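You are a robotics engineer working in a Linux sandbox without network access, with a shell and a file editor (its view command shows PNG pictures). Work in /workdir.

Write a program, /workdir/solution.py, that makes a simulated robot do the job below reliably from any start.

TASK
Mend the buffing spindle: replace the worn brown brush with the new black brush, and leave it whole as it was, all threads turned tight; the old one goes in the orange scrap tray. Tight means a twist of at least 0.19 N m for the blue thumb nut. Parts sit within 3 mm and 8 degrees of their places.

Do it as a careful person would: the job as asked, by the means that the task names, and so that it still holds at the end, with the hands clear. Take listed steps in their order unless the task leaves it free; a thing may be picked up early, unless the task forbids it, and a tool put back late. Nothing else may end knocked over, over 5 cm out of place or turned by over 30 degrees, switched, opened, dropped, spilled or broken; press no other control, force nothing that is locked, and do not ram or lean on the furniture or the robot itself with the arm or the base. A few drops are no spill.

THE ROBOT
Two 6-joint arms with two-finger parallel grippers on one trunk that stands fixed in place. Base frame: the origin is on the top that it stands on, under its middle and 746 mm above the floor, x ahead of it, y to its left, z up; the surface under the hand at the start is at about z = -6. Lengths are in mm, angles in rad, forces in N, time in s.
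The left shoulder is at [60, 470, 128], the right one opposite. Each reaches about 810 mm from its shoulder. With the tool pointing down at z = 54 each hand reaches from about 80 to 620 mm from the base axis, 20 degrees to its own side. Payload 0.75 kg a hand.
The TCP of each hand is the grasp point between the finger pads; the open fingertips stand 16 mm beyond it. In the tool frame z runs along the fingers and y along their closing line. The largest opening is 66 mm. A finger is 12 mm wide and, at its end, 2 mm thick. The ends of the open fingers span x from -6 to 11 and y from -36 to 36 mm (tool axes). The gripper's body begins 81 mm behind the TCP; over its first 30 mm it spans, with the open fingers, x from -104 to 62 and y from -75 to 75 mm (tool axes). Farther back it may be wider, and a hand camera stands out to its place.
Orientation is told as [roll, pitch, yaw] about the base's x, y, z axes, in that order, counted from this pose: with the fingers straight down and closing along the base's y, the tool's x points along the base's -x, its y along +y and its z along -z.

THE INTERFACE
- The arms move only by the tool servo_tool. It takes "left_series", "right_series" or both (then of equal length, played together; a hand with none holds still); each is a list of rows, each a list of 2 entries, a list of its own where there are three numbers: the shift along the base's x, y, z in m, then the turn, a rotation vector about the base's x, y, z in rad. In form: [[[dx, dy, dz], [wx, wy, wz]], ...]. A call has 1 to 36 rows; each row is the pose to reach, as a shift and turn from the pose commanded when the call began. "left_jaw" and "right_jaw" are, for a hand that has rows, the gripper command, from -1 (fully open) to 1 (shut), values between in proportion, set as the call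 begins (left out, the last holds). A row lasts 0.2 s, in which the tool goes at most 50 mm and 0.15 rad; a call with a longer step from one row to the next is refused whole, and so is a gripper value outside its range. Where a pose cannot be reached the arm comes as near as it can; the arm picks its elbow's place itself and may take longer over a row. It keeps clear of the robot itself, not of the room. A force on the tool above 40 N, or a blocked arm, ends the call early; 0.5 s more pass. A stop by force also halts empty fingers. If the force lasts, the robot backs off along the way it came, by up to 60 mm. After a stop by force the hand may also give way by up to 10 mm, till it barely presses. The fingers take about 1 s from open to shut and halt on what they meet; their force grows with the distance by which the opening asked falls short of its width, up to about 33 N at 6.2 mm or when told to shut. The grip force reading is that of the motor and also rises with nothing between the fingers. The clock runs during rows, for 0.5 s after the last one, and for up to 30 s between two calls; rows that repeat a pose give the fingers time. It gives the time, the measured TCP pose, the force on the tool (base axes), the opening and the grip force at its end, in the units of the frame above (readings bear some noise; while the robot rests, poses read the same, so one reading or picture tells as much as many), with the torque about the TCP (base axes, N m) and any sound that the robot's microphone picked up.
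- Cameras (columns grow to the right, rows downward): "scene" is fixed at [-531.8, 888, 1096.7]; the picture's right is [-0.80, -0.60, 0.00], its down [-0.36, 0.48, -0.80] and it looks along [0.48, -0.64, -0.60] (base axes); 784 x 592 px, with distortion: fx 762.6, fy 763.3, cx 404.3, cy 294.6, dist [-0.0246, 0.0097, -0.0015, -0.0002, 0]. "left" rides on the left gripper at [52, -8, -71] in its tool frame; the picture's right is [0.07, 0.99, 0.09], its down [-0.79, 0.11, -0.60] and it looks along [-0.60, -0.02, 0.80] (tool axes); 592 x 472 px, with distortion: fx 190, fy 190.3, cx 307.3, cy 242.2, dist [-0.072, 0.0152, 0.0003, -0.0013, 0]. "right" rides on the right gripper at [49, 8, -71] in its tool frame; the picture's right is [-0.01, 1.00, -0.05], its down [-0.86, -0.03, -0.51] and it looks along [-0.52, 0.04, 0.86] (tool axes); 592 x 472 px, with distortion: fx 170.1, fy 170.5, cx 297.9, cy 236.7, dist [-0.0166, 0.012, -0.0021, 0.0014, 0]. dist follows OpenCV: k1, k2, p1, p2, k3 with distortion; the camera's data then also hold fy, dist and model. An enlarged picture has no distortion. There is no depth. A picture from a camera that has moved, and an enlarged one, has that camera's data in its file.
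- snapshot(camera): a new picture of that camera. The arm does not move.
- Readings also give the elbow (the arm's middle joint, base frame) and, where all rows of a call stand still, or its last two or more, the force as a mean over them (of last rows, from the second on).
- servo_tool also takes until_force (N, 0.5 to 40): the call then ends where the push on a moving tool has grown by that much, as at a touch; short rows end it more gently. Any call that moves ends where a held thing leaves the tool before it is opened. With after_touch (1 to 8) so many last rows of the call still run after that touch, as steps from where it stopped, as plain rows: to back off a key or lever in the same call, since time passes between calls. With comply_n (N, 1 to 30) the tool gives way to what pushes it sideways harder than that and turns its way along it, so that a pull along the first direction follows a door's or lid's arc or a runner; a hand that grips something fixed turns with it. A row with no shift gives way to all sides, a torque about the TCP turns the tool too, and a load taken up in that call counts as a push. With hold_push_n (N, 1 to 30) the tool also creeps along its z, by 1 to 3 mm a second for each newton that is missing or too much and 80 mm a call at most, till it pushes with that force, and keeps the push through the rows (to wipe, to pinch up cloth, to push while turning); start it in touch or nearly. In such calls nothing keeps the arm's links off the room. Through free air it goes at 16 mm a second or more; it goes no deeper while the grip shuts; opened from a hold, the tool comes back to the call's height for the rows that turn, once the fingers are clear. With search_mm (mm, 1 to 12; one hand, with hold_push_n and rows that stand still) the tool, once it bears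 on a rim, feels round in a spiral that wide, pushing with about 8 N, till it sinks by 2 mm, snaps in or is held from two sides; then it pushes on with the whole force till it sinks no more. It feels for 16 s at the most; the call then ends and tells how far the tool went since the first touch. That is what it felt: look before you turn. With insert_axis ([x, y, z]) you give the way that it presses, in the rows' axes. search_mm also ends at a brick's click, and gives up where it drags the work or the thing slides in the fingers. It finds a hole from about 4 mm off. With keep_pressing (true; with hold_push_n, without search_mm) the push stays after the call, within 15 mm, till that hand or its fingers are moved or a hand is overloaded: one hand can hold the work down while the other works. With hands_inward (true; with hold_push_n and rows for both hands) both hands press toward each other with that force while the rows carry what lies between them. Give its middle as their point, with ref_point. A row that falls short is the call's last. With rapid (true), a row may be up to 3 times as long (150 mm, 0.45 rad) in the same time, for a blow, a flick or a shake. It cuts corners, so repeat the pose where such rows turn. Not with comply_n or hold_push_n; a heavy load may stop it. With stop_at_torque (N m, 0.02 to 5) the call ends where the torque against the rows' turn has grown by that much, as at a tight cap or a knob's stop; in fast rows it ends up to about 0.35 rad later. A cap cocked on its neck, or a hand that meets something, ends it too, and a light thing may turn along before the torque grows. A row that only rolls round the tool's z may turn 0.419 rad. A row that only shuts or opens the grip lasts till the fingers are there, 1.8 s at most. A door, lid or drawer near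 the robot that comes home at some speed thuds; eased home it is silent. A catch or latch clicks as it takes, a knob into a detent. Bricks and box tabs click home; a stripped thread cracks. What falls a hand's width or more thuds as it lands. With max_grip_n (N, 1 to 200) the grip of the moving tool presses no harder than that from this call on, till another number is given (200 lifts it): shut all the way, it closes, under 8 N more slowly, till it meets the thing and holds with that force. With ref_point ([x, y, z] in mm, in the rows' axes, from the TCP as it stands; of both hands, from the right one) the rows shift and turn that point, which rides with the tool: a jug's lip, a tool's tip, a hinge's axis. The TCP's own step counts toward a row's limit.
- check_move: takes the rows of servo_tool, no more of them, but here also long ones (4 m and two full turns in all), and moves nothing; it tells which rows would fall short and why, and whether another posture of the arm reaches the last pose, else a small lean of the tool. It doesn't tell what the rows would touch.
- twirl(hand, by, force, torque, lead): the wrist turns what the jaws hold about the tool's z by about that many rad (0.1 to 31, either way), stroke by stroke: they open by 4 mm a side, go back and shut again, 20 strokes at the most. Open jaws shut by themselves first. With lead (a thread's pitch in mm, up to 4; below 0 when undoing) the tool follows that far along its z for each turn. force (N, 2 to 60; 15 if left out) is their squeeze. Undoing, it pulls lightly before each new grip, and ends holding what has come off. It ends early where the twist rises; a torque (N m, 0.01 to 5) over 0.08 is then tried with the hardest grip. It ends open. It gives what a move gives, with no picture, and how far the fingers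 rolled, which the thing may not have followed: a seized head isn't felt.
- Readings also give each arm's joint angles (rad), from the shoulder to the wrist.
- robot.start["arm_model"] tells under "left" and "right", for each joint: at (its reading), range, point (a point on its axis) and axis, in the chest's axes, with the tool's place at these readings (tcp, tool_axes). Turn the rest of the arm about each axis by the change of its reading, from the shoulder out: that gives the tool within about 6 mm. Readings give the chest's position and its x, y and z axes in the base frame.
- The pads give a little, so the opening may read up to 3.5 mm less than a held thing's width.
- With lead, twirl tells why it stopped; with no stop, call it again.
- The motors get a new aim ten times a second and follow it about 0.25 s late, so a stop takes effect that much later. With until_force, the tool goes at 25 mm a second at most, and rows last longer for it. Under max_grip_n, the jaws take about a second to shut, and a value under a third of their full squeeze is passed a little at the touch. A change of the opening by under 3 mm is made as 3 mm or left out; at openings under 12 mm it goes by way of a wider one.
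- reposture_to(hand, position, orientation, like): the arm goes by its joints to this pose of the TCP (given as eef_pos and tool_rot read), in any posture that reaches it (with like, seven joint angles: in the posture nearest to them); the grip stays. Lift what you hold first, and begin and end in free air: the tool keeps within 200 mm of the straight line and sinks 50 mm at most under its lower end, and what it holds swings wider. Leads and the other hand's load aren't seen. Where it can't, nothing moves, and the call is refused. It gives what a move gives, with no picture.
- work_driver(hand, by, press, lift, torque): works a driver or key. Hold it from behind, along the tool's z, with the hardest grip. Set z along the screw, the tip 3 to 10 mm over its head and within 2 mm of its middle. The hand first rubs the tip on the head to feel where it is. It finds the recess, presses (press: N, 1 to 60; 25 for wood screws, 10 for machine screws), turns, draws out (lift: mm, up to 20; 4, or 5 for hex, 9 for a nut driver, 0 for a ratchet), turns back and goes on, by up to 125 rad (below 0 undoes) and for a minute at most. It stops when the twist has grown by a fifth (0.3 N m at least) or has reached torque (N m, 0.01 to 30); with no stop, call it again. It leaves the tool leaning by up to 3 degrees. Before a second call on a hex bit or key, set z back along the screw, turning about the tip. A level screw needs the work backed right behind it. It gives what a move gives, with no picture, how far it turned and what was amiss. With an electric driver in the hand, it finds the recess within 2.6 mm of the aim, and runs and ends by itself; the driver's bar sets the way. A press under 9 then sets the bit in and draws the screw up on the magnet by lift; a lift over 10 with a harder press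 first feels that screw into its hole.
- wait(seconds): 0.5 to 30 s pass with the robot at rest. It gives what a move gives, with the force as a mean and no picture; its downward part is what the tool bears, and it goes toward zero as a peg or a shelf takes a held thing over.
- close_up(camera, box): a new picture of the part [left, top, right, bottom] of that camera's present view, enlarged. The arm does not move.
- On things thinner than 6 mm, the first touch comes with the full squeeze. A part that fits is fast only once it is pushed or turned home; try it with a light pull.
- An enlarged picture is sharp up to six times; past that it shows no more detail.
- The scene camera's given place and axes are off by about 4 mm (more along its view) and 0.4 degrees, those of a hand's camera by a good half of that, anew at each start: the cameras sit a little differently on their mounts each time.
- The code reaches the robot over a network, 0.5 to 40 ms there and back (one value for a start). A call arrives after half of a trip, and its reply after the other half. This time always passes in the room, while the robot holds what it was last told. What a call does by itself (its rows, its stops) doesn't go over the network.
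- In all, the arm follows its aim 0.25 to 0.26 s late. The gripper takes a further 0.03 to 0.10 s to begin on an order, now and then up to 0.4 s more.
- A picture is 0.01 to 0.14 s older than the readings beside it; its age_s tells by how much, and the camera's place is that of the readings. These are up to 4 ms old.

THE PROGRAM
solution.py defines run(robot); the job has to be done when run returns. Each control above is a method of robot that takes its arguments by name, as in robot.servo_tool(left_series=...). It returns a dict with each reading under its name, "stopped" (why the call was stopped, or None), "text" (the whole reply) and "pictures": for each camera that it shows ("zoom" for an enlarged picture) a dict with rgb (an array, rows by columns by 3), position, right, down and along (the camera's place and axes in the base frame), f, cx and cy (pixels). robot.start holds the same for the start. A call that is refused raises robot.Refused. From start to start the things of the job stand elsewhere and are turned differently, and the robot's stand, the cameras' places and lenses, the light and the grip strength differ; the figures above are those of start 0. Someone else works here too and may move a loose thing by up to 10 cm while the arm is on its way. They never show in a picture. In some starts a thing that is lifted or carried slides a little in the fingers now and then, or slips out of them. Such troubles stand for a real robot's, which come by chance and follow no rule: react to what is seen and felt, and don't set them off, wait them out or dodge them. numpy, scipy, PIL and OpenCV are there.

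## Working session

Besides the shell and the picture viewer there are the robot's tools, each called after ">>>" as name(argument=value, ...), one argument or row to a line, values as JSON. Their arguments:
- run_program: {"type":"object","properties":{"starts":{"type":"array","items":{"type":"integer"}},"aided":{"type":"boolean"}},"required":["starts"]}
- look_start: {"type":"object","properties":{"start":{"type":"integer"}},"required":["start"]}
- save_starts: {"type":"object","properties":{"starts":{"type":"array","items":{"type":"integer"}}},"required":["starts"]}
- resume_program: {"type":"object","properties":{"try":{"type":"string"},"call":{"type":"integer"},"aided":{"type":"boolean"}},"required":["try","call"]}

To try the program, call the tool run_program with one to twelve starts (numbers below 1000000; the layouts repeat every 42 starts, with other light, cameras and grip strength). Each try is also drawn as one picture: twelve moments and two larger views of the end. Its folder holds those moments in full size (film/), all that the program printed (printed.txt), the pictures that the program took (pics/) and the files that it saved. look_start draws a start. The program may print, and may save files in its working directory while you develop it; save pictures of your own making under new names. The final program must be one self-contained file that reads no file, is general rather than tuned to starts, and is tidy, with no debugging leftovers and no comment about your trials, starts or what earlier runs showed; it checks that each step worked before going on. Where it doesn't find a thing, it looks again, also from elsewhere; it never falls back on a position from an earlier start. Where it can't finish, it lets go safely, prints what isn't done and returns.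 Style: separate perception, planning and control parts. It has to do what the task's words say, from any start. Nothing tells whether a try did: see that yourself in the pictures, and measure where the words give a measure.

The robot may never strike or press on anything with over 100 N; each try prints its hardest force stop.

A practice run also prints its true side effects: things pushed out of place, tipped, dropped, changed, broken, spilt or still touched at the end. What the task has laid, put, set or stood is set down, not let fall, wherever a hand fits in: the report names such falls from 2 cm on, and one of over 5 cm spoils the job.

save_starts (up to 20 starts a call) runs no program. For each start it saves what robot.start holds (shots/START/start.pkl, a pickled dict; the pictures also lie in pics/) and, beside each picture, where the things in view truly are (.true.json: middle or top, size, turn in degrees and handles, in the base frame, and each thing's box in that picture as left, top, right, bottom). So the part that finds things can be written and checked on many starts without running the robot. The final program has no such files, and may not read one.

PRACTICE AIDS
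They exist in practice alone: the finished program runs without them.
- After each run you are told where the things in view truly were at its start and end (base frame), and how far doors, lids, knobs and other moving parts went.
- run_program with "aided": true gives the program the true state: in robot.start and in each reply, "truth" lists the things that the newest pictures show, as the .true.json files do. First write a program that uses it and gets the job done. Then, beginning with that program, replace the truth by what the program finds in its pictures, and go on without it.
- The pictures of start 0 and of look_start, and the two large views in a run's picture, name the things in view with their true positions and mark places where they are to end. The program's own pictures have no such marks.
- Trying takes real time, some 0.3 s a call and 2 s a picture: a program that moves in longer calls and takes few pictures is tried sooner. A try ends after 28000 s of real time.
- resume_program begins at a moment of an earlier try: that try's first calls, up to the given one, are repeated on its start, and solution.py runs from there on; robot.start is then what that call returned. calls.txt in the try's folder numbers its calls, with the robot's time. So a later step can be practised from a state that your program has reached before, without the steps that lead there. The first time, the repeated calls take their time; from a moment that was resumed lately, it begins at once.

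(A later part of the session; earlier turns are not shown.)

```bash
cd /workdir; cat > kin.py <<'E'
import numpy as np
from scipy.spatial.transform import Rotation as Ro
R0=np.diag([-1.,1,-1])
def rv(w): return Ro.from_rotvec(w).as_matrix()
def lg(R): return Ro.from_matrix(R).as_rotvec()
def pose(o,h): return np.array(o[h+'_eef_pos']),Ro.from_euler('xyz',o[h+'_tool_rot']).as_matrix()@R0
def ortho(M):
    u,_,v=np.linalg.svd(M);return u@v
J6=[0,1,3,4,5,6]
class Chain:
    def __init__(s,st,h):
        m=st['arm_model'][h];c=np.array(st['chest position'])
        s.q0=np.array(m['at'])[J6];s.pt=np.array(m['point'])[J6]+c;s.ax=np.array(m['axis'])[J6];s.ax/=np.linalg.norm(s.ax,axis=1)[:,None]
        s.p=np.array(m['tcp'])+c;s.R=ortho(np.array(m['tool_axes']).T)
    def fk(s,q,jac=False):
        R=np.eye(3);t=np.zeros(3);A=[];P=[]
        for i in range(6):
            A.append(R@s.ax[i]);P.append(R@s.pt[i]+t)
            Q=rv(s.ax[i]*(q[i]-s.q0[i]));t=t+R@(s.pt[i]-Q@s.pt[i]);R=R@Q
        p=R@s.p+t
        if jac:
            A=np.array(A);P=np.array(P)
            return p,R@s.R,np.vstack([np.cross(A,p-P).T,A.T]),P
        return p,R@s.R
    def ik(s,p,R,q):
        q=np.array(q,float)
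        for i in range(20):
            a,B,J,_=s.fk(q,True)
            e=np.r_[p-a,200*lg(R@B.T)];J=J*np.array([1,1,1,200,200,200])[:,None]
            q+=np.linalg.solve(J.T@J+25*np.eye(6),J.T@e)
        return q
def campose(p): return np.array(p['position']),ortho(np.array([p['right'],p['down'],p['along']]).T)
E
python3 -c "
from kin import *
import pickle
np.set_printoptions(precision=3,suppress=True,linewidth=200)
D=pickle.load(open('runs/007_start21/log.pkl','rb'))
for i,l in enumerate(D['log']):
    h=l['h'];p,R=pose(l['r'],h);C=Chain(D['start'],h);q=np.array(l['r'][h+'_joint angles'])[J6]
    a,B=C.fk(q);c,Rc=campose(l['pic'])
    if i%3==0 or np.linalg.norm(p-l['cmd'][0])>12: print(i,h[0],l['cmd'][0].round(0),(p-l['cmd'][0]).round(1),'fk',(a-p).round(1),'cam',(R.T@(c-p)).round(1),q.round(2))
" | head -60
```

```text
0 l [256. -16. 344.] [ 23.7  31.6 -76.4] fk [-0.4 -0.3  0.1] cam [ 46.6  -6.  -71.3] [1.12 0.74 0.27 0.   2.11 1.11]
1 l [256. -16. 284.] [ 20.9  35.4 -83.9] fk [-0.1 -0.2  0.4] cam [ 46.6  -5.8 -71.1] [1.12 0.56 0.85 0.   1.76 1.12]
2 l [256. -16. 224.] [ 19.9  36.6 -84.8] fk [ 0.3 -0.1  0.3] cam [ 46.4  -5.8 -71.1] [1.12 0.54 1.08 0.   1.55 1.11]
3 l [256. -16. 184.] [ 22.9  38.7 -77.7] fk [0.9 0.2 0.4] cam [ 46.4  -6.  -71.3] [ 1.12  0.54  1.2  -0.    1.42  1.12]
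4 l [256. -16. 184.] [ 15.   35.1 -77.2] fk [-0.4 -0.1 -0.7] cam [ 46.5  -6.  -71.2] [1.13 0.54 1.2  0.   1.42 1.4 ]
5 l [256. -16. 184.] [  9.4  32.4 -76.8] fk [ 0.2 -0.2  0.5] cam [ 46.6  -6.  -71.1] [1.14 0.53 1.2  0.01 1.42 1.7 ]
6 l [256. -16. 184.] [ 19.   37.  -76.6] fk [-0.2 -0.1  0.3] cam [ 46.5  -5.7 -71.1] [ 1.13  0.53  1.2  -0.    1.42  2.02]
7 l [256. -16. 184.] [ 23.   39.1 -76.8] fk [ 0.1 -0.1  0.5] cam [ 46.8  -6.  -71.1] [ 1.12  0.53  1.2  -0.01  1.42  1.72]
8 l [256. -16. 184.] [ 26.6  40.6 -76.5] fk [0.2 0.2 0.2] cam [ 47.   -5.6 -70.8] [ 1.11  0.53  1.2  -0.01  1.42  1.43]
9 l [256. -16. 184.] [ 22.6  38.8 -76.4] fk [0.3 0.  0.1] cam [ 46.5  -6.  -70.7] [ 1.12  0.53  1.2  -0.    1.42  1.13]
10 l [256. -16. 184.] [ 33.2  43.8 -76.7] fk [-0.   0.2  0.4] cam [ 46.4  -5.9 -71.2] [ 1.09  0.53  1.2  -0.    1.42  0.85]
11 l [256. -16. 184.] [ 31.7  42.8 -76.6] fk [0.1 0.4 0.3] cam [ 46.9  -5.8 -71.1] [1.1  0.53 1.2  0.   1.42 0.52]
12 l [256. -16. 184.] [ 33.2  43.8 -76.5] fk [ 0.1 -0.3  0.2] cam [ 46.4  -6.1 -71.1] [1.09 0.53 1.2  0.   1.42 0.23]
13 l [256. -16. 184.] [ 28.4  41.9 -76.7] fk [-0.3 -0.1  0.4] cam [ 46.9  -5.8 -71.2] [1.1  0.53 1.2  0.   1.42 0.48]
14 l [256. -16. 184.] [ 31.4  45.  -73. ] fk [-0.  -0.1  0.2] cam [ 46.6  -6.  -71.2] [ 1.1   0.53  1.2  -0.01  1.43  0.8 ]
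15 l [256. -16. 184.] [ 22.5  39.4 -73.1] fk [-0.5 -0.   0.3] cam [ 47.   -5.8 -71.2] [1.12 0.53 1.2  0.   1.42 1.12]
16 l [256. -16. 184.] [ 33.8  41.9 -77.7] fk [ 0.2  0.1 -0.6] cam [ 46.7  -5.9 -70.9] [ 1.09  0.55  1.19 -0.    1.42  1.12]
17 l [256. -16. 184.] [ 22.3  41.  -76.1] fk [ 0.3  0.4 -0.3] cam [ 46.7  -5.7 -71. ] [ 1.12  0.53  1.21 -0.    1.42  1.12]
18 l [256. -16. 184.] [ 22.4  42.5 -76.6] fk [0.1 0.1 0.1] cam [ 46.8  -6.1 -71.2] [1.11 0.52 1.22 0.   1.41 1.12]
19 l [256. -16. 184.] [ 22.7  36.  -77.5] fk [ 0.3 -0.  -0.2] cam [ 46.8  -6.1 -71. ] [1.12 0.54 1.19 0.   1.41 1.13]
20 l [256. -16. 184.] [ 22.8  38.  -77.5] fk [ 0.1  0.4 -0.2] cam [ 46.6  -5.8 -71. ] [ 1.12  0.54  1.2  -0.    1.42  1.12]
21 l [256. -16. 184.] [ 22.7  39.6 -77.5] fk [0.7 0.1 0.5] cam [ 46.7  -6.1 -71.2] [ 1.12  0.53  1.21 -0.    1.4   1.12]
22 l [267. 315. 214.] [ 20.1  33.8 -72.8] fk [-0.3  0.6 -0.5] cam [ 46.9  -5.6 -71.2] [ 0.71 -0.32  2.23 -0.3   1.22  0.45]
23 l [327. 153. 255.] [ 18.7  38.6 -75.8] fk [ 0.  -0.2  0.2] cam [ 46.7  -5.9 -70.8] [0.63 0.12 1.62 0.3  1.39 0.32]
24 l [233. 267. 230.] [ 20.4  35.6 -73.5] fk [-0.2 -0.1 -0.1] cam [ 46.6  -6.  -71.1] [ 0.75 -0.46  2.27 -0.05  1.11  0.36]
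25 l [209. 109. 275.] [ 20.1  39.  -75.9] fk [-0.3 -0.1 -0. ] cam [ 46.9  -5.8 -71.1] [ 1.1  -0.07  1.76 -0.02  1.32  1.27]
26 l [353. 247. 254.] [ 19.3  36.4 -71.1] fk [ 0.4 -0.1  0.3] cam [ 46.4  -6.3 -71. ] [ 0.56 -0.13  1.9  -0.04  1.13  0.73]
27 l [268.  65. 262.] [ 18.9  37.8 -75.1] fk [-0.3  0.1 -0.2] cam [ 46.5  -6.1 -70.9] [ 1.05  0.37  1.21 -0.06  1.72  1.15]
28 l [178. 189. 246.] [ 19.9  36.9 -73. ] fk [0.2 0.2 0.1] cam [ 46.6  -5.8 -71.1] [ 0.95 -0.37  2.15  0.17  1.16  0.95]
29 l [283. 108. 284.] [ 19.7  36.9 -76.3] fk [-0.8  0.2 -0.2] cam [ 46.8  -5.8 -71.2] [ 0.95  0.14  1.46 -0.03  1.53  0.9 ]
30 l [198. 276. 268.] [ 21.   34.8 -71.3] fk [ 0.2 -0.   0. ] cam [ 46.6  -5.8 -71. ] [ 1.01 -0.43  2.12 -0.26  1.5   1.05]
31 l [206.  54. 286.] [ 20.8  39.6 -75.8] fk [0.4 0.2 0.2] cam [ 46.7  -5.6 -71.2] [ 1.17  0.37  1.15 -0.04  1.88  0.82]
32 l [222.  32. 265.] [ 18.4  39.6 -75.1] fk [-0.3 -0.1  0.2] cam [ 46.5  -6.  -71.3] [ 1.16  0.41  1.14 -0.03  1.78  0.63]
33 l [211. 222. 281.] [ 20.   34.8 -73.5] fk [-0.3  0.  -0. ] cam [ 47.   -5.9 -71.5] [ 1.14 -0.26  1.96 -0.34  1.52  0.87]
34 l [340. 157. 259.] [ 16.3  39.5 -75.5] fk [-0.1  0.1  0.1] cam [ 46.7  -6.  -71. ] [0.63 0.05 1.69 0.24 1.26 0.7 ]
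35 l [327. 296. 266.] [ 21.8  33.3 -76.3] fk [-0.1  0.   0. ] cam [ 46.7  -6.2 -71.1] [ 0.37 -0.03  1.75  0.14  1.56 -0.23]
36 l [328.  49. 283.] [ 18.9  38.7 -75.8] fk [0.4 0.3 0.3] cam [ 46.9  -5.8 -71.2] [0.86 0.3  1.26 0.16 1.42 0.35]
37 l [301.  84. 240.] [ 19.7  35.9 -80.3] fk [0.  0.  0.2] cam [ 46.8  -5.9 -70.9] [0.84 0.12 1.69 0.22 1.09 0.35]
38 l [190. 220. 238.] [ 22.8  34.7 -73.2] fk [ 0.2  0.4 -0.1] cam [ 46.4  -6.  -71.3] [ 1.01 -0.22  2.03 -0.08  1.44  0.65]
39 l [335. 220. 281.] [ 19.   38.1 -73.2] fk [0.7 0.2 0.4] cam [ 46.5  -5.7 -71.2] [ 0.57  0.    1.64  0.1   1.49 -0.04]
40 l [359. 103. 226.] [ 19.2  37.9 -74.4] fk [ 0.2  0.4 -0.3] cam [ 46.6  -6.  -71.1] [0.76 0.17 1.64 0.1  1.04 0.66]
41 l [303.  69. 238.] [ 19.8  39.2 -75.7] fk [ 0.2 -0.4 -0.1] cam [ 46.6  -6.4 -71.1] [0.92 0.32 1.36 0.07 1.48 0.56]
42 l [281. 282. 273.] [ 22.   35.  -74.4] fk [-0.1  0.1 -0.6] cam [ 46.6  -6.  -70.9] [ 0.51 -0.27  1.97  0.08  1.38  0.06]
43 l [191.  91. 228.] [ 17.4  39.9 -74.5] fk [ 0.1  0.1 -0.3] cam [ 46.6  -5.8 -71. ] [ 1.18 -0.04  1.87 -0.05  1.14  0.96]
44 r [256. -16. 344.] [ -5.6 -53.4  -6.7] fk [0.2 0.1 0.3] cam [ 47.6  -0.  -70.3] [ 1.13  0.49  0.46 -0.    2.16  1.12]
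45 r [256. -16. 284.] [ -6.1 -54.7 -14.6] fk [ 0.1  0.  -0.6] cam [ 47.7  -0.2 -70. ] [ 1.13  0.34  0.97 -0.    1.85  1.12]
46 r [256. -16. 224.] [ -6.8 -56.7 -13.7] fk [ 0.   0.2 -0.4] cam [ 47.6   0.  -69.8] [ 1.13  0.3   1.24 -0.    1.63  1.12]
47 r [256. -16. 184.] [ -7.3 -58.1 -12.6] fk [-0.1  0.2  0.2] cam [ 47.4  -0.1 -70.2] [ 1.13  0.29  1.37 -0.    1.49  1.13]
48 r [256. -16. 184.] [ -7.8 -58.7 -14.8] fk [0.2 0.4 0. ] cam [ 47.6  -0.  -70.1] [ 1.13  0.29  1.38 -0.    1.48  0.83]
49 r [256. -16. 184.] [ -9.2 -58.5 -14.7] fk [-0.2 -0.4 -0.1] cam [ 47.6  -0.2 -70.1] [1.13 0.28 1.39 0.   1.48 0.53]
50 r [256. -16. 184.] [ -9.8 -59.  -14.6] fk [ 0.3  0.  -0.2] cam [ 47.5  -0.1 -69.9] [1.13 0.28 1.39 0.01 1.48 0.22]
51 r [256. -16. 184.] [ -8.8 -58.7 -15.2] fk [0.3 0.  0.1] cam [ 47.9  -0.1 -70.3] [1.13 0.28 1.39 0.   1.48 0.52]
52 r [256. -16. 184.] [ -8.  -59.  -15.1] fk [0.5 0.3 0. ] cam [ 47.5   0.  -70.2] [1.13 0.28 1.39 0.   1.48 0.82]
53 r [256. -16. 184.] [ -8.1 -60.2 -15.2] fk [0.6 0.1 0.1] cam [ 47.5   0.2 -69.9] [ 1.13  0.28  1.39 -0.    1.48  1.13]
54 r [256. -16. 184.] [ -9.2 -60.2 -14.2] fk [-0.3 -0.2 -0.5] cam [ 47.4   0.1 -70.1] [ 1.13  0.28  1.39 -0.01  1.49  1.43]
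55 r [256. -16. 184.] [ -9.  -61.  -14.3] fk [-0.3  0.3 -0.4] cam [ 47.5  -0.1 -70.3] [ 1.13  0.28  1.39 -0.01  1.49  1.73]
56 r [256. -16. 184.] [ -9.1 -61.1 -14. ] fk [-0.4  0.1 -0.1] cam [ 47.5  -0.1 -70.2] [ 1.13  0.28  1.39 -0.01  1.5   2.04]
57 r [256. -16. 184.] [ -9.1 -61.  -14. ] fk [-0.2  0.3 -0.1] cam [ 47.5   0.2 -70.1] [ 1.13  0.28  1.39 -0.01  1.49  1.74]
58 r [256. -16. 184.] [ -9.5 -60.  -13.9] fk [-0.2  0.2 -0.3] cam [ 47.6  -0.  -69.9] [ 1.13  0.28  1.39 -0.01  1.49  1.44]
59 r [256. -16. 184.] [ -9.4 -59.6 -13.9] fk [-0.1  0.1 -0.3] cam [ 47.8   0.2 -70.1] [ 1.13  0.28  1.39 -0.01  1.49  1.14]Exception ignored on flushing sys.stdout:
BrokenPipeError: [Errno 32] Broken pipe
```

```bash
cd /workdir; cat > sfm.py <<'E'
from kin import *
import pickle,cv2,sys,time
from scipy.sparse import coo_matrix,identity,diags
from scipy.sparse.linalg import spsolve
def norm(p,uv):
    K=np.array([[p['f'],0,p['cx']],[0,p.get('fy',p['f']),p['cy']],[0,0,1]])
    return cv2.undistortPointsIter(np.array(uv,float).reshape(-1,1,2),K,np.array(p.get('dist',np.zeros(5))),None,None,(3,40,1e-9)).reshape(-1,2) if hasattr(cv2,'undistortPointsIter') else cv2.undistortPoints(np.array(uv,float).reshape(-1,1,2),K,np.array(p.get('dist',np.zeros(5))),criteria=(3,40,1e-9)).reshape(-1,2)
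def main(path):
    D=pickle.load(open(path+'/log.pkl','rb'));L=D['log'];n=len(L)
    sift=cv2.SIFT_create(1500,contrastThreshold=0.02,enable_precise_upscale=True)
    mask={}
    for h in('left','right'):
        mx=np.percentile([l['pic']['rgb'].max(2) for l in L if l['h']==h],85,axis=0)
        mask[h]=cv2.erode((mx>75).astype(np.uint8),np.ones((9,9)))
    F=[]
    for l in L:
        k,d=sift.detectAndCompute(cv2.cvtColor(l['pic']['rgb'],cv2.COLOR_RGB2GRAY),mask[l['h']])
        F.append((norm(l['pic'],[a.pt for a in k]),np.sqrt(d/d.sum(1,keepdims=True))))
    par={}
    def find(a):
        while par.setdefault(a,a)!=a: par[a]=par[par[a]];a=par[a]
        return a
    for i in range(n):
        for j in range(i):
            S=F[i][1]@F[j][1].T;b=S.argmax(1);s1=S.max(1);mut=S.argmax(0)[b]==np.arange(len(b));S[np.arange(len(b)),b]=0
            ok=np.where(mut&(np.sqrt(np.maximum(0,2-2*s1))<0.7*np.sqrt(2-2*S.max(1))))[0]
            if len(ok)<20: continue
            E,m=cv2.findEssentialMat(F[i][0][ok],F[j][0][b[ok]],np.eye(3),cv2.RANSAC,0.999,0.005)
            if m is None: continue
            for a in ok[m.ravel()>0]: par[find((i,a))]=find((j,b[a]))
    tr={}
    for a in list(par): tr.setdefault(find(a),[]).append(a)
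    C=np.array([campose(l['pic'])[0] for l in L]);R=np.array([campose(l['pic'])[1] for l in L]);C0=C.copy();Rr=R.copy()
    X=[];ci=[];pi=[];uv=[]
    for t in tr.values():
        im=[a for a,b in t]
        t=[a for a in t if im.count(a[0])==1]
        if len(t)<4 or np.ptp(C[[a for a,b in t]],axis=0).max()<50: continue
        A=np.zeros((3,3));bb=np.zeros(3)
        for i,k in t:
            d=R[i]@np.r_[F[i][0][k],1];d/=np.linalg.norm(d);P=np.eye(3)-np.outer(d,d);A+=P;bb+=P@C[i]
        x=np.linalg.solve(A,bb)
        if min((x-C[i])@R[i][:,2] for i,k in t)<60: continue
        for i,k in t: ci.append(i);pi.append(len(X));uv.append(F[i][0][k])
        X.append(x)
    X=np.array(X);ci=np.array(ci);pi=np.array(pi);uv=np.array(uv);m=len(X);print(m,len(ci))
    for it in range(40):
        Y=np.einsum('nji,nj->ni',R[ci],X[pi]-C[ci]);z=np.maximum(Y[:,2],20)
        r=(Y[:,:2]/z[:,None]-uv)*200;e=np.linalg.norm(r,axis=1);sc=max(0.5,10*0.8**it);w=1/(1+(e/sc)**2)
        P=np.zeros((len(z),2,3));P[:,0,0]=P[:,1,1]=200/z;P[:,:,2]=-200*Y[:,:2]/z[:,None]**2
        JX=np.einsum('nab,ncb->nac',P,R[ci]);Jc=np.concatenate([-JX,np.cross(JX,(X[pi]-C[ci])[:,None,:])],2)
        U=np.zeros((n,6,6));np.add.at(U,ci,np.einsum('n,nai,naj->nij',w,Jc,Jc))
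        V=np.zeros((m,3,3));np.add.at(V,pi,np.einsum('n,nai,naj->nij',w,JX,JX));V+=np.eye(3)*1e-5
        W=np.zeros((n,m,6,3));W[ci,pi]=np.einsum('n,nai,naj->nij',w,Jc,JX)
        gc=np.zeros((n,6));np.add.at(gc,ci,np.einsum('n,nai,na->ni',w,Jc,r));gx=np.zeros((m,3));np.add.at(gx,pi,np.einsum('n,nai,na->ni',w,JX,r))
        pw=np.r_[[1e-3]*3,[10]*3];U+=np.diag(pw);gc+=pw*np.c_[C-C0,Ro.from_matrix(R@Rr.transpose(0,2,1)).as_rotvec()]
        Vi=np.linalg.inv(V);WV=np.einsum('nmij,mjk->nimk',W,Vi).reshape(6*n,3*m);Wf=W.transpose(0,2,1,3).reshape(6*n,3*m)
        S=-WV@Wf.T
        for i in range(n): S[6*i:6*i+6,6*i:6*i+6]+=U[i]
        dc=np.linalg.solve(S,-gc.ravel()+WV@gx.ravel());dx=-np.einsum('mij,mj->mi',Vi,gx+(Wf.T@dc).reshape(m,3));dc=dc.reshape(n,6)
        C+=dc[:,:3];R=rv(dc[:,3:])@R;X+=np.clip(dx,-100,100)
    print('med',np.median(e),'n/im',np.bincount(ci[e<1],minlength=n))
    pickle.dump(dict(C=C,R=R,X=X,cnt=np.bincount(ci[e<1],minlength=n),good=np.bincount(pi[e<1],minlength=m)),open(path+'/sfm.pkl','wb'))
if __name__=='__main__': main(sys.argv[1])
E
python3 -c "import cv2,scipy;print(cv2.__version__,scipy.__version__)"; time python3 sfm.py runs/007_start8;  python3 sfm.py runs/007_start21
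```

```text
4.12.0 1.16.1
1353 15651
med 0.301964096605272 n/im [163 256 163 146 107  57  19  61  98 162 144 110  64 116 147 160 150 138
 136 152 150 163 113 216 138 180 157 161 179 192  87 221 189 143 133 156
 183 207 155 197 172 161 156 250 224 285 199 189 163 124  79 134 175 175
 136  83  14  69 135 192 169 194 164 197 201 186  82  82  51 181 134 168
  49  36 118 190 126 186  16 122 149 110 158  16 190 165  56 117]
1274 14755
med 0.31742219587421183 n/im [210 259 161 135  98  66  35  69  84 146 133  94  69  95 135 148 118 135
 132 143 145 138  55  99 108 131 112  98  76 182  74 164 157 125  76  71
 221 181 127 168 148 147 114 202 152 266 221 196 149 125  77 103 161 184
 125  71   8  80 137 186 187 209 184 186 209 198 143 102  62 168 102 180
  88  73 142 232 176 218  44 142  90 134 110  21 164 185  55 109]
real	0m19.801s
user	0m35.735s
sys	0m0.476s
```

```bash
cd /workdir; cat > fit.py <<'E'
from kin import *
import pickle,sys
from scipy.optimize import least_squares
np.set_printoptions(precision=2,suppress=True,linewidth=200)
path=sys.argv[1]
D=pickle.load(open(path+'/log.pkl','rb'));S=pickle.load(open(path+'/sfm.pkl','rb'));L=D['log']
CH={h:Chain(D['start'],h) for h in('left','right')}
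for i,l in enumerate(L):
    h=l['h'];p,R=pose(l['r'],h);c,Rc=campose(l['pic'])
    l['q']=CH[h].ik(p,R,np.array(l['r'][h+'_joint angles'])[J6])
    dR=S['R'][i]@Rc.T;pt=S['C'][i]+dR@(p-c)
    if len(sys.argv)>2 and (i%44<22 or i%2): print(i,h[0],p.round(0),'dcam',(S['C'][i]-c).round(1),'dtcp',(pt-p).round(1),'drot',np.degrees(lg(dR)),l['q'])
E
python3 fit.py runs/007_start8 v
```

```text
0 l [219.  56. 338.] dcam [-0.7  5.4  1.8] dtcp [-2.7  0.4  0.5] drot [-2.56  1.49 -1.91] [ 1.2   0.51  0.43 -0.    2.19  1.2 ]
1 l [220.  55. 267.] dcam [-0.2  3.1  2.9] dtcp [-2.8 -1.2  1.1] drot [-2.77  2.01 -0.7 ] [ 1.2   0.35  0.96 -0.    1.85  1.2 ]
2 l [220.  57. 207.] dcam [0.7 1.8 2.6] dtcp [-2.  -1.9  0.8] drot [-2.9   2.03  0.19] [ 1.2   0.3   1.23 -0.    1.62  1.2 ]
3 l [220.  58. 169.] dcam [1.6 0.4 2.7] dtcp [-1.1 -2.8  0.8] drot [-2.88  1.98  0.73] [ 1.2   0.3   1.37 -0.    1.49  1.2 ]
4 l [220.  58. 168.] dcam [2.1 1.1 4.2] dtcp [-0.9 -2.   1.6] drot [-2.75  2.09  0.76] [ 1.2   0.3   1.37 -0.01  1.49  1.5 ]
5 l [220.  59. 168.] dcam [2.2 1.6 3.7] dtcp [-0.8 -1.4  0.9] drot [-2.62  2.01  0.75] [ 1.21  0.3   1.37 -0.01  1.49  1.8 ]
6 l [219.  60. 169.] dcam [2.  2.9 3.3] dtcp [-1.3  0.   0.5] drot [-2.47  2.16  0.71] [ 1.21  0.3   1.36 -0.02  1.5   2.11]
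7 l [219.  58. 169.] dcam [2.4 1.8 4.5] dtcp [-0.8 -1.2  1.6] drot [-2.65  2.1   0.75] [ 1.21  0.3   1.36 -0.02  1.49  1.81]
8 l [218.  57. 169.] dcam [1.9 1.  3.9] dtcp [-1.1 -2.   1.4] drot [-2.74  2.06  0.74] [ 1.21  0.3   1.36 -0.01  1.49  1.51]
9 l [218.  57. 169.] dcam [1.3 0.8 2.8] dtcp [-1.4 -2.4  1. ] drot [-2.86  1.99  0.73] [ 1.21  0.3   1.37 -0.    1.49  1.21]
10 l [219.  57. 169.] dcam [1.1 0.2 2.1] dtcp [-1.5 -3.2  1.1] drot [-2.94  2.07  0.72] [1.2  0.3  1.36 0.   1.49 0.91]
11 l [218.  57. 169.] dcam [ 0.6 -0.3  1.5] dtcp [-1.8 -3.7  1.4] drot [-3.03  2.12  0.73] [1.2  0.3  1.36 0.01 1.49 0.6 ]
12 l [218.  57. 169.] dcam [-0.2 -0.2  0.9] dtcp [-2.6 -3.9  1.7] drot [-3.02  2.23  0.67] [1.2  0.3  1.37 0.01 1.49 0.3 ]
13 l [218.  57. 168.] dcam [ 0.5 -0.1  1.5] dtcp [-2.  -3.6  1.4] drot [-3.02  2.15  0.72] [1.2  0.3  1.37 0.01 1.49 0.59]
14 l [220.  58. 168.] dcam [0.8 0.3 2. ] dtcp [-1.7 -3.1  1. ] drot [-2.97  2.03  0.72] [1.2  0.3  1.37 0.   1.48 0.89]
15 l [220.  59. 168.] dcam [1.4 0.6 3.1] dtcp [-1.3 -2.5  1.2] drot [-2.87  2.02  0.78] [ 1.2   0.3   1.37 -0.01  1.48  1.2 ]
16 l [219.  57. 168.] dcam [1.6 0.3 2.6] dtcp [-1.1 -2.8  0.8] drot [-2.84  2.02  0.72] [ 1.21  0.3   1.36 -0.01  1.49  1.2 ]
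17 l [217.  60. 173.] dcam [1.4 0.7 2.6] dtcp [-1.2 -2.5  0.8] drot [-2.84  1.99  0.71] [ 1.21  0.28  1.38 -0.01  1.49  1.21]
18 l [218.  60. 175.] dcam [1.2 0.5 3.1] dtcp [-1.5 -2.6  1.3] drot [-2.81  2.    0.67] [ 1.2   0.28  1.37 -0.01  1.49  1.2 ]
19 l [219.  57. 167.] dcam [1.5 0.6 3. ] dtcp [-1.3 -2.6  1.1] drot [-2.85  2.03  0.74] [ 1.21  0.3   1.37 -0.01  1.49  1.21]
20 l [218.  58. 170.] dcam [1.4 0.7 2.9] dtcp [-1.3 -2.5  1.1] drot [-2.85  2.01  0.7 ] [ 1.21  0.3   1.36 -0.01  1.49  1.21]
21 l [218.  59. 166.] dcam [1.7 0.4 2.7] dtcp [-1.  -2.7  0.8] drot [-2.81  2.03  0.78] [ 1.21  0.3   1.38 -0.01  1.48  1.21]
23 l [339. 170. 242.] dcam [1.  0.3 5.3] dtcp [ 0.9 -5.1  7.6] drot [-4.35  0.23  0.42] [0.68 0.13 1.4  0.29 1.57 0.44]
25 l [221. 127. 262.] dcam [-1.5  1.4  3.3] dtcp [-3.8 -2.3  1.4] drot [-2.92  1.88 -0.08] [ 1.15 -0.03  1.5  -0.04  1.53  1.32]
27 l [281.  83. 248.] dcam [0.5 3.3 3. ] dtcp [-1.5 -1.5  0.6] drot [-3.16  1.75 -0.72] [ 1.08  0.46  0.86 -0.07  1.98  1.17]
29 l [293. 125. 272.] dcam [-0.9  1.9  3.3] dtcp [-2.8 -3.   2.1] drot [-3.43  1.44 -0.49] [ 0.99  0.2   1.17 -0.04  1.75  0.94]
31 l [221.  72. 273.] dcam [0.7 4.1 0.1] dtcp [-2.  -0.7 -1.5] drot [-2.91  1.97 -1.09] [ 1.2   0.51  0.71 -0.04  2.18  0.85]
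33 l [223. 237. 268.] dcam [-2.9 -0.2 -2. ] dtcp [-5.2 -3.4 -4.5] drot [-2.7   2.2  -0.25] [ 1.2  -0.22  1.72 -0.34  1.71  0.86]
35 l [341. 311. 253.] dcam [-0.3 -1.4  1.2] dtcp [ 0.8 -7.6  4.5] drot [-4.75 -0.7   0.25] [ 0.42 -0.04  1.55  0.16  1.75 -0.14]
37 l [315.  99. 221.] dcam [ 0.8 -0.3  5.8] dtcp [ 0.1 -3.9  7.7] drot [-3.81  1.07  0.69] [0.89 0.12 1.48 0.19 1.27 0.45]
39 l [345. 237. 268.] dcam [-1.3 -0.4  2.1] dtcp [-1.4 -5.9  4.8] drot [-4.35  0.12 -0.  ] [0.63 0.02 1.42 0.1  1.68 0.04]
41 l [315.  88. 224.] dcam [0.3 1.1 4. ] dtcp [-1.6 -3.9  4.2] drot [-3.71  1.41 -0.05] [0.96 0.35 1.1  0.06 1.68 0.62]
43 l [203. 112. 215.] dcam [-0.6 -0.4  2.8] dtcp [-3.  -3.1  1.7] drot [-2.74  2.17  0.56] [ 1.22 -0.03  1.66 -0.06  1.34  0.99]
44 r [204. -54. 338.] dcam [-1.9 -1.4 -3.5] dtcp [-1.4 -0.9 -3.2] drot [-0.54 -0.29  1.45] [ 1.24  0.5   0.45 -0.01  2.19  1.23]
45 r [205. -52. 269.] dcam [-0.5 -0.8 -3.3] dtcp [-0.1 -0.4 -3. ] drot [-0.48 -0.21  1.25] [ 1.24  0.34  0.97 -0.01  1.85  1.24]
46 r [204. -54. 210.] dcam [ 0.6 -0.8 -3.1] dtcp [ 1.  -0.4 -2.9] drot [-0.48 -0.22  1.19] [ 1.24  0.29  1.24 -0.01  1.62  1.24]
47 r [204. -55. 171.] dcam [ 1.6 -1.1 -3.3] dtcp [ 2.  -0.7 -3. ] drot [-0.46 -0.26  1.17] [ 1.24  0.29  1.37 -0.01  1.49  1.24]
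48 r [204. -54. 171.] dcam [ 1.2 -1.3 -3. ] dtcp [ 1.4 -1.3 -2.9] drot [-0.68 -0.3   1.07] [ 1.24  0.29  1.37 -0.01  1.49  0.94]
49 r [203. -56. 170.] dcam [ 1.8 -2.3 -2.5] dtcp [ 1.7 -2.4 -2.6] drot [-0.75 -0.2   1.19] [1.24 0.29 1.38 0.01 1.49 0.64]
50 r [202. -56. 170.] dcam [ 1.6 -2.8 -2.4] dtcp [ 1.4 -3.2 -2.7] drot [-0.87 -0.29  1.22] [1.23 0.29 1.38 0.02 1.49 0.33]
51 r [204. -56. 170.] dcam [ 1.6 -1.8 -2.5] dtcp [ 1.5 -2.  -2.7] drot [-0.79 -0.21  1.16] [1.23 0.29 1.38 0.01 1.49 0.63]
52 r [204. -56. 170.] dcam [ 1.8 -1.6 -1.7] dtcp [ 1.7 -1.4 -1.8] drot [-0.61 -0.05  1.17] [ 1.24  0.29  1.38 -0.    1.49  0.93]
53 r [204. -55. 170.] dcam [ 1.8 -1.1 -2.7] dtcp [ 2.2 -0.8 -2.5] drot [-0.51 -0.19  1.15] [ 1.24  0.29  1.38 -0.    1.48  1.23]
54 r [203. -56. 170.] dcam [ 1.9 -0.4 -3.1] dtcp [ 2.7  0.  -2.7] drot [-0.35 -0.32  1.11] [ 1.24  0.29  1.38 -0.01  1.49  1.54]
55 r [203. -57. 171.] dcam [ 2.  -0.5 -2.9] dtcp [ 3.1  0.2 -2.7] drot [-0.16 -0.31  1.33] [ 1.24  0.29  1.38 -0.02  1.5   1.85]
56 r [203. -57. 171.] dcam [ 3.3  0.5 -3.1] dtcp [ 4.6  0.6 -2.6] drot [-0.37 -0.39  1.15] [ 1.25  0.29  1.37 -0.02  1.5   2.14]
57 r [203. -57. 171.] dcam [ 2.3  0.  -3.9] dtcp [ 3.6  0.5 -3.5] drot [-0.23 -0.5   1.11] [ 1.25  0.29  1.37 -0.02  1.5   1.85]
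58 r [202. -56. 171.] dcam [ 1.9 -0.2 -3.3] dtcp [ 2.7  0.2 -3. ] drot [-0.35 -0.32  1.14] [ 1.25  0.29  1.37 -0.01  1.5   1.55]
59 r [203. -54. 171.] dcam [ 1.8 -1.2 -2.9] dtcp [ 2.2 -0.9 -2.7] drot [-0.46 -0.18  1.16] [ 1.24  0.29  1.37 -0.01  1.49  1.24]
60 r [204. -54. 170.] dcam [ 1.7 -1.1 -2.9] dtcp [ 2.1 -0.7 -2.7] drot [-0.45 -0.2   1.18] [ 1.24  0.29  1.37 -0.01  1.49  1.24]
61 r [203. -58. 174.] dcam [ 1.7 -1.  -2.9] dtcp [ 2.1 -0.6 -2.7] drot [-0.47 -0.22  1.16] [ 1.24  0.27  1.39 -0.01  1.48  1.24]
62 r [203. -54. 170.] dcam [ 2.3 -1.1 -2.5] dtcp [ 2.6 -0.7 -2.4] drot [-0.42 -0.13  1.15] [ 1.24  0.29  1.37 -0.01  1.49  1.24]
63 r [204. -58. 178.] dcam [ 1.5 -1.1 -2.5] dtcp [ 1.8 -0.7 -2.3] drot [-0.46 -0.17  1.2 ] [ 1.24  0.27  1.39 -0.    1.48  1.24]
64 r [205. -56. 182.] dcam [ 1.5 -1.  -3.2] dtcp [ 1.9 -0.6 -3. ] drot [-0.52 -0.27  1.16] [ 1.24  0.27  1.37 -0.    1.49  1.24]
65 r [202. -57. 174.] dcam [ 1.7 -1.1 -2.8] dtcp [ 2.1 -0.6 -2.6] drot [-0.43 -0.24  1.2 ] [ 1.24  0.27  1.39 -0.01  1.48  1.24]
67 r [ 298. -276.  198.] dcam [-0.9  0.3 -1.7] dtcp [-0.8  0.9 -1.7] drot [-0.4   0.07  0.98] [ 0.78 -0.25  1.95 -0.15  1.31  0.87]
69 r [ 348. -249.  218.] dcam [-2.8 -1.7 -0.9] dtcp [-3.3 -0.6 -0.6] drot [-0.1  -0.43  1.42] [ 0.53 -0.14  1.79  0.23  1.26 -0.06]
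71 r [ 284. -334.  242.] dcam [-2.9 -0.5 -2.1] dtcp [-3.6  0.  -2.4] drot [-0.36  0.17  1.08] [ 0.6  -0.39  1.93 -0.08  1.5  -0.13]
73 r [ 238. -282.  192.] dcam [-3.3 -1.6 -2.9] dtcp [-2.9 -0.3 -2.8] drot [ 0.43 -0.29  1.31] [ 0.73 -0.23  1.95  0.11  1.57  0.63]
75 r [ 358. -206.  274.] dcam [-2.7 -2.1  1.2] dtcp [-3.2 -1.1  1.1] drot [0.07 0.11 1.39] [0.68 0.21 1.15 0.1  1.87 0.28]
77 r [ 192. -195.  247.] dcam [-1.5 -0.6 -2.6] dtcp [-1.7 -0.4 -2.7] drot [-0.45  0.07  1.17] [ 1.11 -0.11  1.64  0.02  1.72  0.71]
79 r [ 183. -415.  249.] dcam [-3.4  1.9 -3.7] dtcp [-3.8  3.6 -3.4] drot [ 0.5  -0.16  1.42] [ 0.15 -0.76  2.13  0.19  1.77 -0.23]
81 r [ 196. -278.  207.] dcam [-1.1  0.5 -4. ] dtcp [-0.8  1.  -3.7] drot [-0.54 -0.27  1.13] [ 1.03 -0.54  2.16 -0.08  1.33  1.08]
83 r [ 347. -366.  258.] dcam [-1.8 -1.   0.6] dtcp [-1.7  1.3  0.7] drot [ 1.13 -0.12  1.41] [ 0.18 -0.14  1.65  0.26  1.7   0.4 ]
85 r [ 221. -157.  264.] dcam [-1.2 -0.4 -3.2] dtcp [-0.7  0.2 -2.9] drot [-0.3  -0.3   1.28] [ 1.08 -0.08  1.55  0.02  1.58  1.24]
87 r [ 207. -254.  236.] dcam [-1.9  0.1 -3.9] dtcp [-1.4  0.8 -3.5] drot [-0.5  -0.41  1.22] [ 1.01 -0.5   2.04 -0.05  1.34  1.18]
```

```bash
cd /workdir; cat >> fit.py <<'E'
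def model(x,l,opt):
    h=l['h'];ch=CH[h];q=l['q']
    p,R,J,P=ch.fk(q,True)
    # gravity moments of upper arm, forearm, hand
    pts=[(P[1]+P[2])/2,(P[2]+P[4])/2,P[4]+(p-P[4])*0.45];ms=[0.8,0.75,0.8]
    tau=np.zeros(6)
    for j,first in zip(range(1,5),(0,1,2,2)):
        tau[j]=sum(m*9.81e-3*np.cross(c-P[j],[0,0,-1])@J[3:,j] for c,m in list(zip(pts,ms))[first:])
    dq=x[0:6]*0.01+np.r_[0,x[6:10],0]*tau*0.01*opt['g']
    a,B=ch.fk(q+dq)
    a=a+x[16:19]*opt['b']
    pr,Rr=pose(l['r'],h)
    tc,Rc=EXT[h]
    return a+B@(tc+x[10:13]),B@rv(x[13:16]*0.01)@Rc
EXT={}
for h in CH:
    ts=[];Rs=[]
    for l in L:
        if l['h']==h:
            p,R=pose(l['r'],h);c,Rc=campose(l['pic']);ts.append(R.T@(c-p));Rs.append(R.T@Rc)
    EXT[h]=(np.median(ts,0),ortho(np.mean(Rs,0)))
    for l in L:
        if l['h']==h:
            c,Rc=campose(l['pic']);R=Rc@EXT[h][1].T;l['q']=CH[h].ik(c-R@EXT[h][0],R,l['q'])
for opt in (dict(g=0,b=0),dict(g=1,b=0),dict(g=1,b=1)):
    def res(x,full=False):
        out=[]
        G=rv(x[0:3]*0.01)
        for i,l in enumerate(L):
            if S['cnt'][i]<90: continue
            c,R=model(x[7:26] if l['h']=='left' else x[26:45],l,opt)
            out.append(np.r_[c-(G@(S['C'][i]-[300,0,0])*(1+x[6]*0.01)+x[3:6]+[300,0,0]),300*lg(R@(G@S['R'][i]).T)])
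        if full: return np.array(out)
        return np.r_[np.ravel(out),x*0.02]
    r=least_squares(res,np.zeros(45),loss='soft_l1',max_nfev=12)
    print(opt,'rms',res(r.x,True).std(0),'glob',r.x[:7])
    for x in(r.x[7:26],r.x[26:]): print('  off',x[:6],'g',x[6:10],'cam',x[10:16],'base',x[16:])
E
python3 fit.py runs/007_start8 & python3 fit.py runs/007_start21 > /tmp/o; wait; cat /tmp/o
```

```text
{'g': 0, 'b': 0} rms [0.38 0.29 0.4  0.27 0.35 0.22] glob [ 0.1   2.04 -0.02 -5.57 -2.91  0.75  0.18]
  off [-1.66 -0.44 -0.54  7.27 -0.97 -0.56] g [-0.  0. -0. -0.] cam [-1.7   0.34  0.05  0.37 -0.39  0.46] base [0. 0. 0.]
  off [-1.01 -0.26  0.21  0.66  1.59 -1.62] g [-0. -0.  0.  0.] cam [ 1.72 -0.13 -0.13 -0.52  0.5  -1.44] base [0. 0. 0.]
{'g': 1, 'b': 0} rms [0.36 0.3  0.37 0.29 0.33 0.21] glob [ 0.09  2.01 -0.01 -5.65 -2.83  0.8   0.16]
  off [-1.65 -0.5   0.89  7.24 -1.   -0.54] g [-0.   -0.4   0.08  0.77] cam [-1.62  0.34  0.19  0.37 -0.37  0.45] base [-0.  0. -0.]
  off [-0.97 -0.28  1.03  0.64  1.57 -1.56] g [ 0.   -0.22  0.2  -0.07] cam [ 1.7  -0.02 -0.18 -0.53  0.49 -1.48] base [0. 0. 0.]
{'g': 1, 'b': 1} rms [0.24 0.21 0.33 0.27 0.32 0.21] glob [ 0.14  2.02  0.14 -3.82 -1.55  0.71  0.39]
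  off [-1.72 -0.14 -0.35  7.25 -1.21 -0.3 ] g [-0.   -0.09  0.03  0.42] cam [-1.48 -0.57 -0.04  0.3  -0.36  0.63] base [0.98 3.02 1.32]
  off [-0.67  0.    0.01  0.69  1.61 -1.27] g [-0.02 -0.02 -0.22 -0.53] cam [ 1.8   1.07 -2.36 -0.46  0.51 -1.62] base [ 2.83 -1.46 -2.03]
{'g': 0, 'b': 0} rms [0.36 0.41 1.46 1.51 0.88 0.46] glob [ 1.24  1.16  1.31 -3.95  5.41  0.33  1.65]
  off [-2.01 -0.3  -0.22  4.03  6.15  0.93] g [ 0. -0. -0. -0.] cam [-0.1  -0.16 -3.72 -0.23 -0.11 -0.86] base [-0.  0. -0.]
  off [ 0.84 -0.18 -0.48 -1.73  4.44 -2.26] g [-0. -0. -0. -0.] cam [-0.7   0.47  1.09  0.01 -0.16 -2.5 ] base [0. 0. 0.]
{'g': 1, 'b': 0} rms [0.76 0.69 1.59 2.08 1.02 0.54] glob [ 0.68  0.38  1.01 -0.31  1.33 -1.67  1.74]
  off [-1.75  0.22  0.12  3.1   4.21  1.11] g [-0.09 -0.13 -0.43  0.01] cam [-0.97 -0.86 -0.97 -0.97  1.05 -0.66] base [-0. -0. -0.]
  off [ 0.53 -0.85  0.34 -2.29  3.22 -2.28] g [ 0.05  0.22 -0.07 -0.04] cam [-0.23  0.33 -0.48  0.42 -0.33 -2.43] base [0. 0. 0.]
{'g': 1, 'b': 1} rms [0.74 0.72 1.57 2.03 0.97 0.55] glob [ 0.76  0.44  0.94 -0.31  1.14 -1.58  1.75]
  off [-1.69  0.1   0.15  3.12  4.16  1.06] g [-0.08 -0.05 -0.42 -0.  ] cam [-0.88 -0.7  -0.94 -0.88  0.97 -0.69] base [ 0.76 -0.81  0.98]
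  off [ 0.4  -0.79  0.34 -2.25  3.08 -2.31] g [ 0.05  0.23 -0.07 -0.05] cam [-0.28  0.31 -0.41  0.35 -0.31 -2.46] base [-0.46 -0.33  0.6 ]
```

```bash
cd /workdir; sed -e "s/if S\['cnt'\]\[i\]<90: continue/if not full and (S['cnt'][i]<90 or 2<=i<22): continue/; s/max_nfev=12/max_nfev=25/; s/for opt in (dict(g=0,b=0),dict(g=1,b=0),dict(g=1,b=1))/for opt in (dict(g=1,b=0),)/; s/loss='soft_l1',//" fit.py > fit2.py; cat >> fit2.py <<'E'
rr=res(r.x,True)
for i in list(range(0,44,2))+list(range(44,88,3)): print(i,S['cnt'][i],rr[i],L[i]['r'][L[i]['h']+'_wrist_force'])
E
python3 fit2.py runs/007_start21
```

```text
{'g': 1, 'b': 0} rms [0.81 0.78 1.45 1.02 0.85 0.67] glob [ 1.42  0.78  1.31 -3.83  6.66  2.62  1.69]
  off [-1.7   0.09 20.05  3.61  6.46  0.89] g [-0.08 -5.99 -0.05  4.23] cam [ 0.76  0.74 -5.29  0.   -0.3  -1.28] base [-0.  0.  0.]
  off [ 1.   -0.31  5.64 -1.75  4.49 -2.02] g [-0.03 -1.78  0.86  1.48] cam [-0.63  1.23  0.39  0.08 -0.42 -2.57] base [0. 0. 0.]
0 210 [ 0.96 -0.8   3.14 -1.89 -0.27  1.05] [-2.9, 6.4, -6.6]
2 161 [-1.37 -0.08  1.55 -1.51 -1.1   0.36] [5.7, -12.7, 1.6]
4 98 [-1.48 -0.19  1.02 -0.54 -0.74  0.24] [0.1, -3.5, 3.3]
6 35 [-1.13  1.77 -1.23 -0.14 -1.32 -0.27] [-0.8, 2.1, -0.7]
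8 84 [-2.02 -0.51  0.75 -0.35 -0.48 -0.79] [0.0, 2.9, -1.1]
10 133 [-1.04 -0.44  0.53 -1.04 -0.85 -0.14] [5.7, -1.2, 0.8]
12 69 [-0.38 -0.8   3.75 -1.15  2.48  0.91] [4.6, -0.1, 1.8]
14 135 [-1.1  -0.24  0.48 -1.2  -0.89  0.14] [1.4, 5.3, 3.7]
16 118 [-1.56 -0.57  0.77 -0.88 -0.94  0.26] [8.9, -8.0, 6.5]
18 132 [-1.49 -0.25  0.87 -0.71 -0.56  0.25] [-3.0, 10.1, -1.8]
20 145 [-1.47 -0.37  0.67 -1.14 -0.98  0.3 ] [6.9, -8.9, 6.2]
22 55 [-1.    0.45 -2.68  1.95  1.6  -0.27] [3.3, -4.8, 1.8]
24 108 [-0.33  0.1   0.24  1.02  0.52 -0.42] [3.7, -2.8, 2.7]
26 112 [ 0.94 -1.39  0.78  0.67 -0.36 -0.04] [1.9, -0.8, 3.0]
28 76 [ 0.02  0.46  0.67  0.35 -0.14 -0.83] [3.3, -4.8, 1.3]
30 74 [-0.05  0.14 -0.53  0.45 -0.22 -0.46] [3.6, -3.9, 1.8]
32 157 [ 0.03 -0.17  1.03 -1.19  0.77  0.38] [-4.8, 7.4, -2.2]
34 76 [-0.16  0.03  0.31 -0.   -0.32 -0.98] [-5.2, 3.4, -1.7]
36 221 [ 0.14  1.09  1.87 -1.95 -0.87 -0.16] [-4.8, 6.3, -2.2]
38 127 [-0.23  0.39 -2.05  1.38  0.71 -0.52] [3.2, -5.9, 0.6]
40 148 [-0.41 -0.4   0.97  0.4  -0.26  0.07] [-1.1, 1.4, 1.2]
42 114 [ 0.88 -0.19  0.08  0.56  0.33 -0.53] [6.1, -3.5, 2.0]
44 152 [ 0.44  1.52 -0.9   2.34 -1.23  0.49] [-4.9, -11.5, -14.6]
47 196 [ 0.19 -0.34  0.23 -0.12  0.19  0.25] [3.4, 7.7, 2.4]
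50 77 [-1.05 -0.32 -0.68  0.19 -0.51 -0.16] [2.8, 5.6, 0.6]
53 184 [-0.33 -0.17 -0.11 -0.05  0.07  0.32] [0.7, 1.0, -3.0]
56 8 [ 0.45 -0.36 -1.31  1.01 -1.23 -0.14] [0.4, -0.5, -2.0]
59 186 [-0.38 -0.    0.26  0.    0.18  0.08] [2.1, 4.4, 0.2]
62 184 [-0.42  0.26 -0.05 -0.25 -0.04  0.  ] [4.4, 9.9, 1.3]
65 198 [-0.21 -0.34  0.36 -0.06  0.42  0.25] [-1.1, -4.0, -2.3]
68 62 [ 1.37  0.43 -0.5   0.1  -0.07  0.38] [4.0, 3.0, 1.6]
71 180 [-0.04  0.18 -0.25  0.2  -0.02  0.15] [-0.4, 1.0, -3.2]
74 142 [ 0.01  0.08  1.18 -0.11 -0.19 -0.3 ] [4.6, 4.5, 2.6]
77 218 [ 0.09 -0.13 -1.04  0.   -0.26  0.31] [-2.4, -6.2, -3.3]
80 90 [-0.32 -0.26  1.02 -0.15  0.38 -0.41] [-0.5, -6.1, -3.0]
83 21 [ 1.56 -0.49  1.03  0.26  1.06  1.01] [-5.6, -1.1, -3.7]
86 55 [-0.34  0.17 -0.11  0.11  0.44 -0.36] [2.8, 4.5, 2.4]
```

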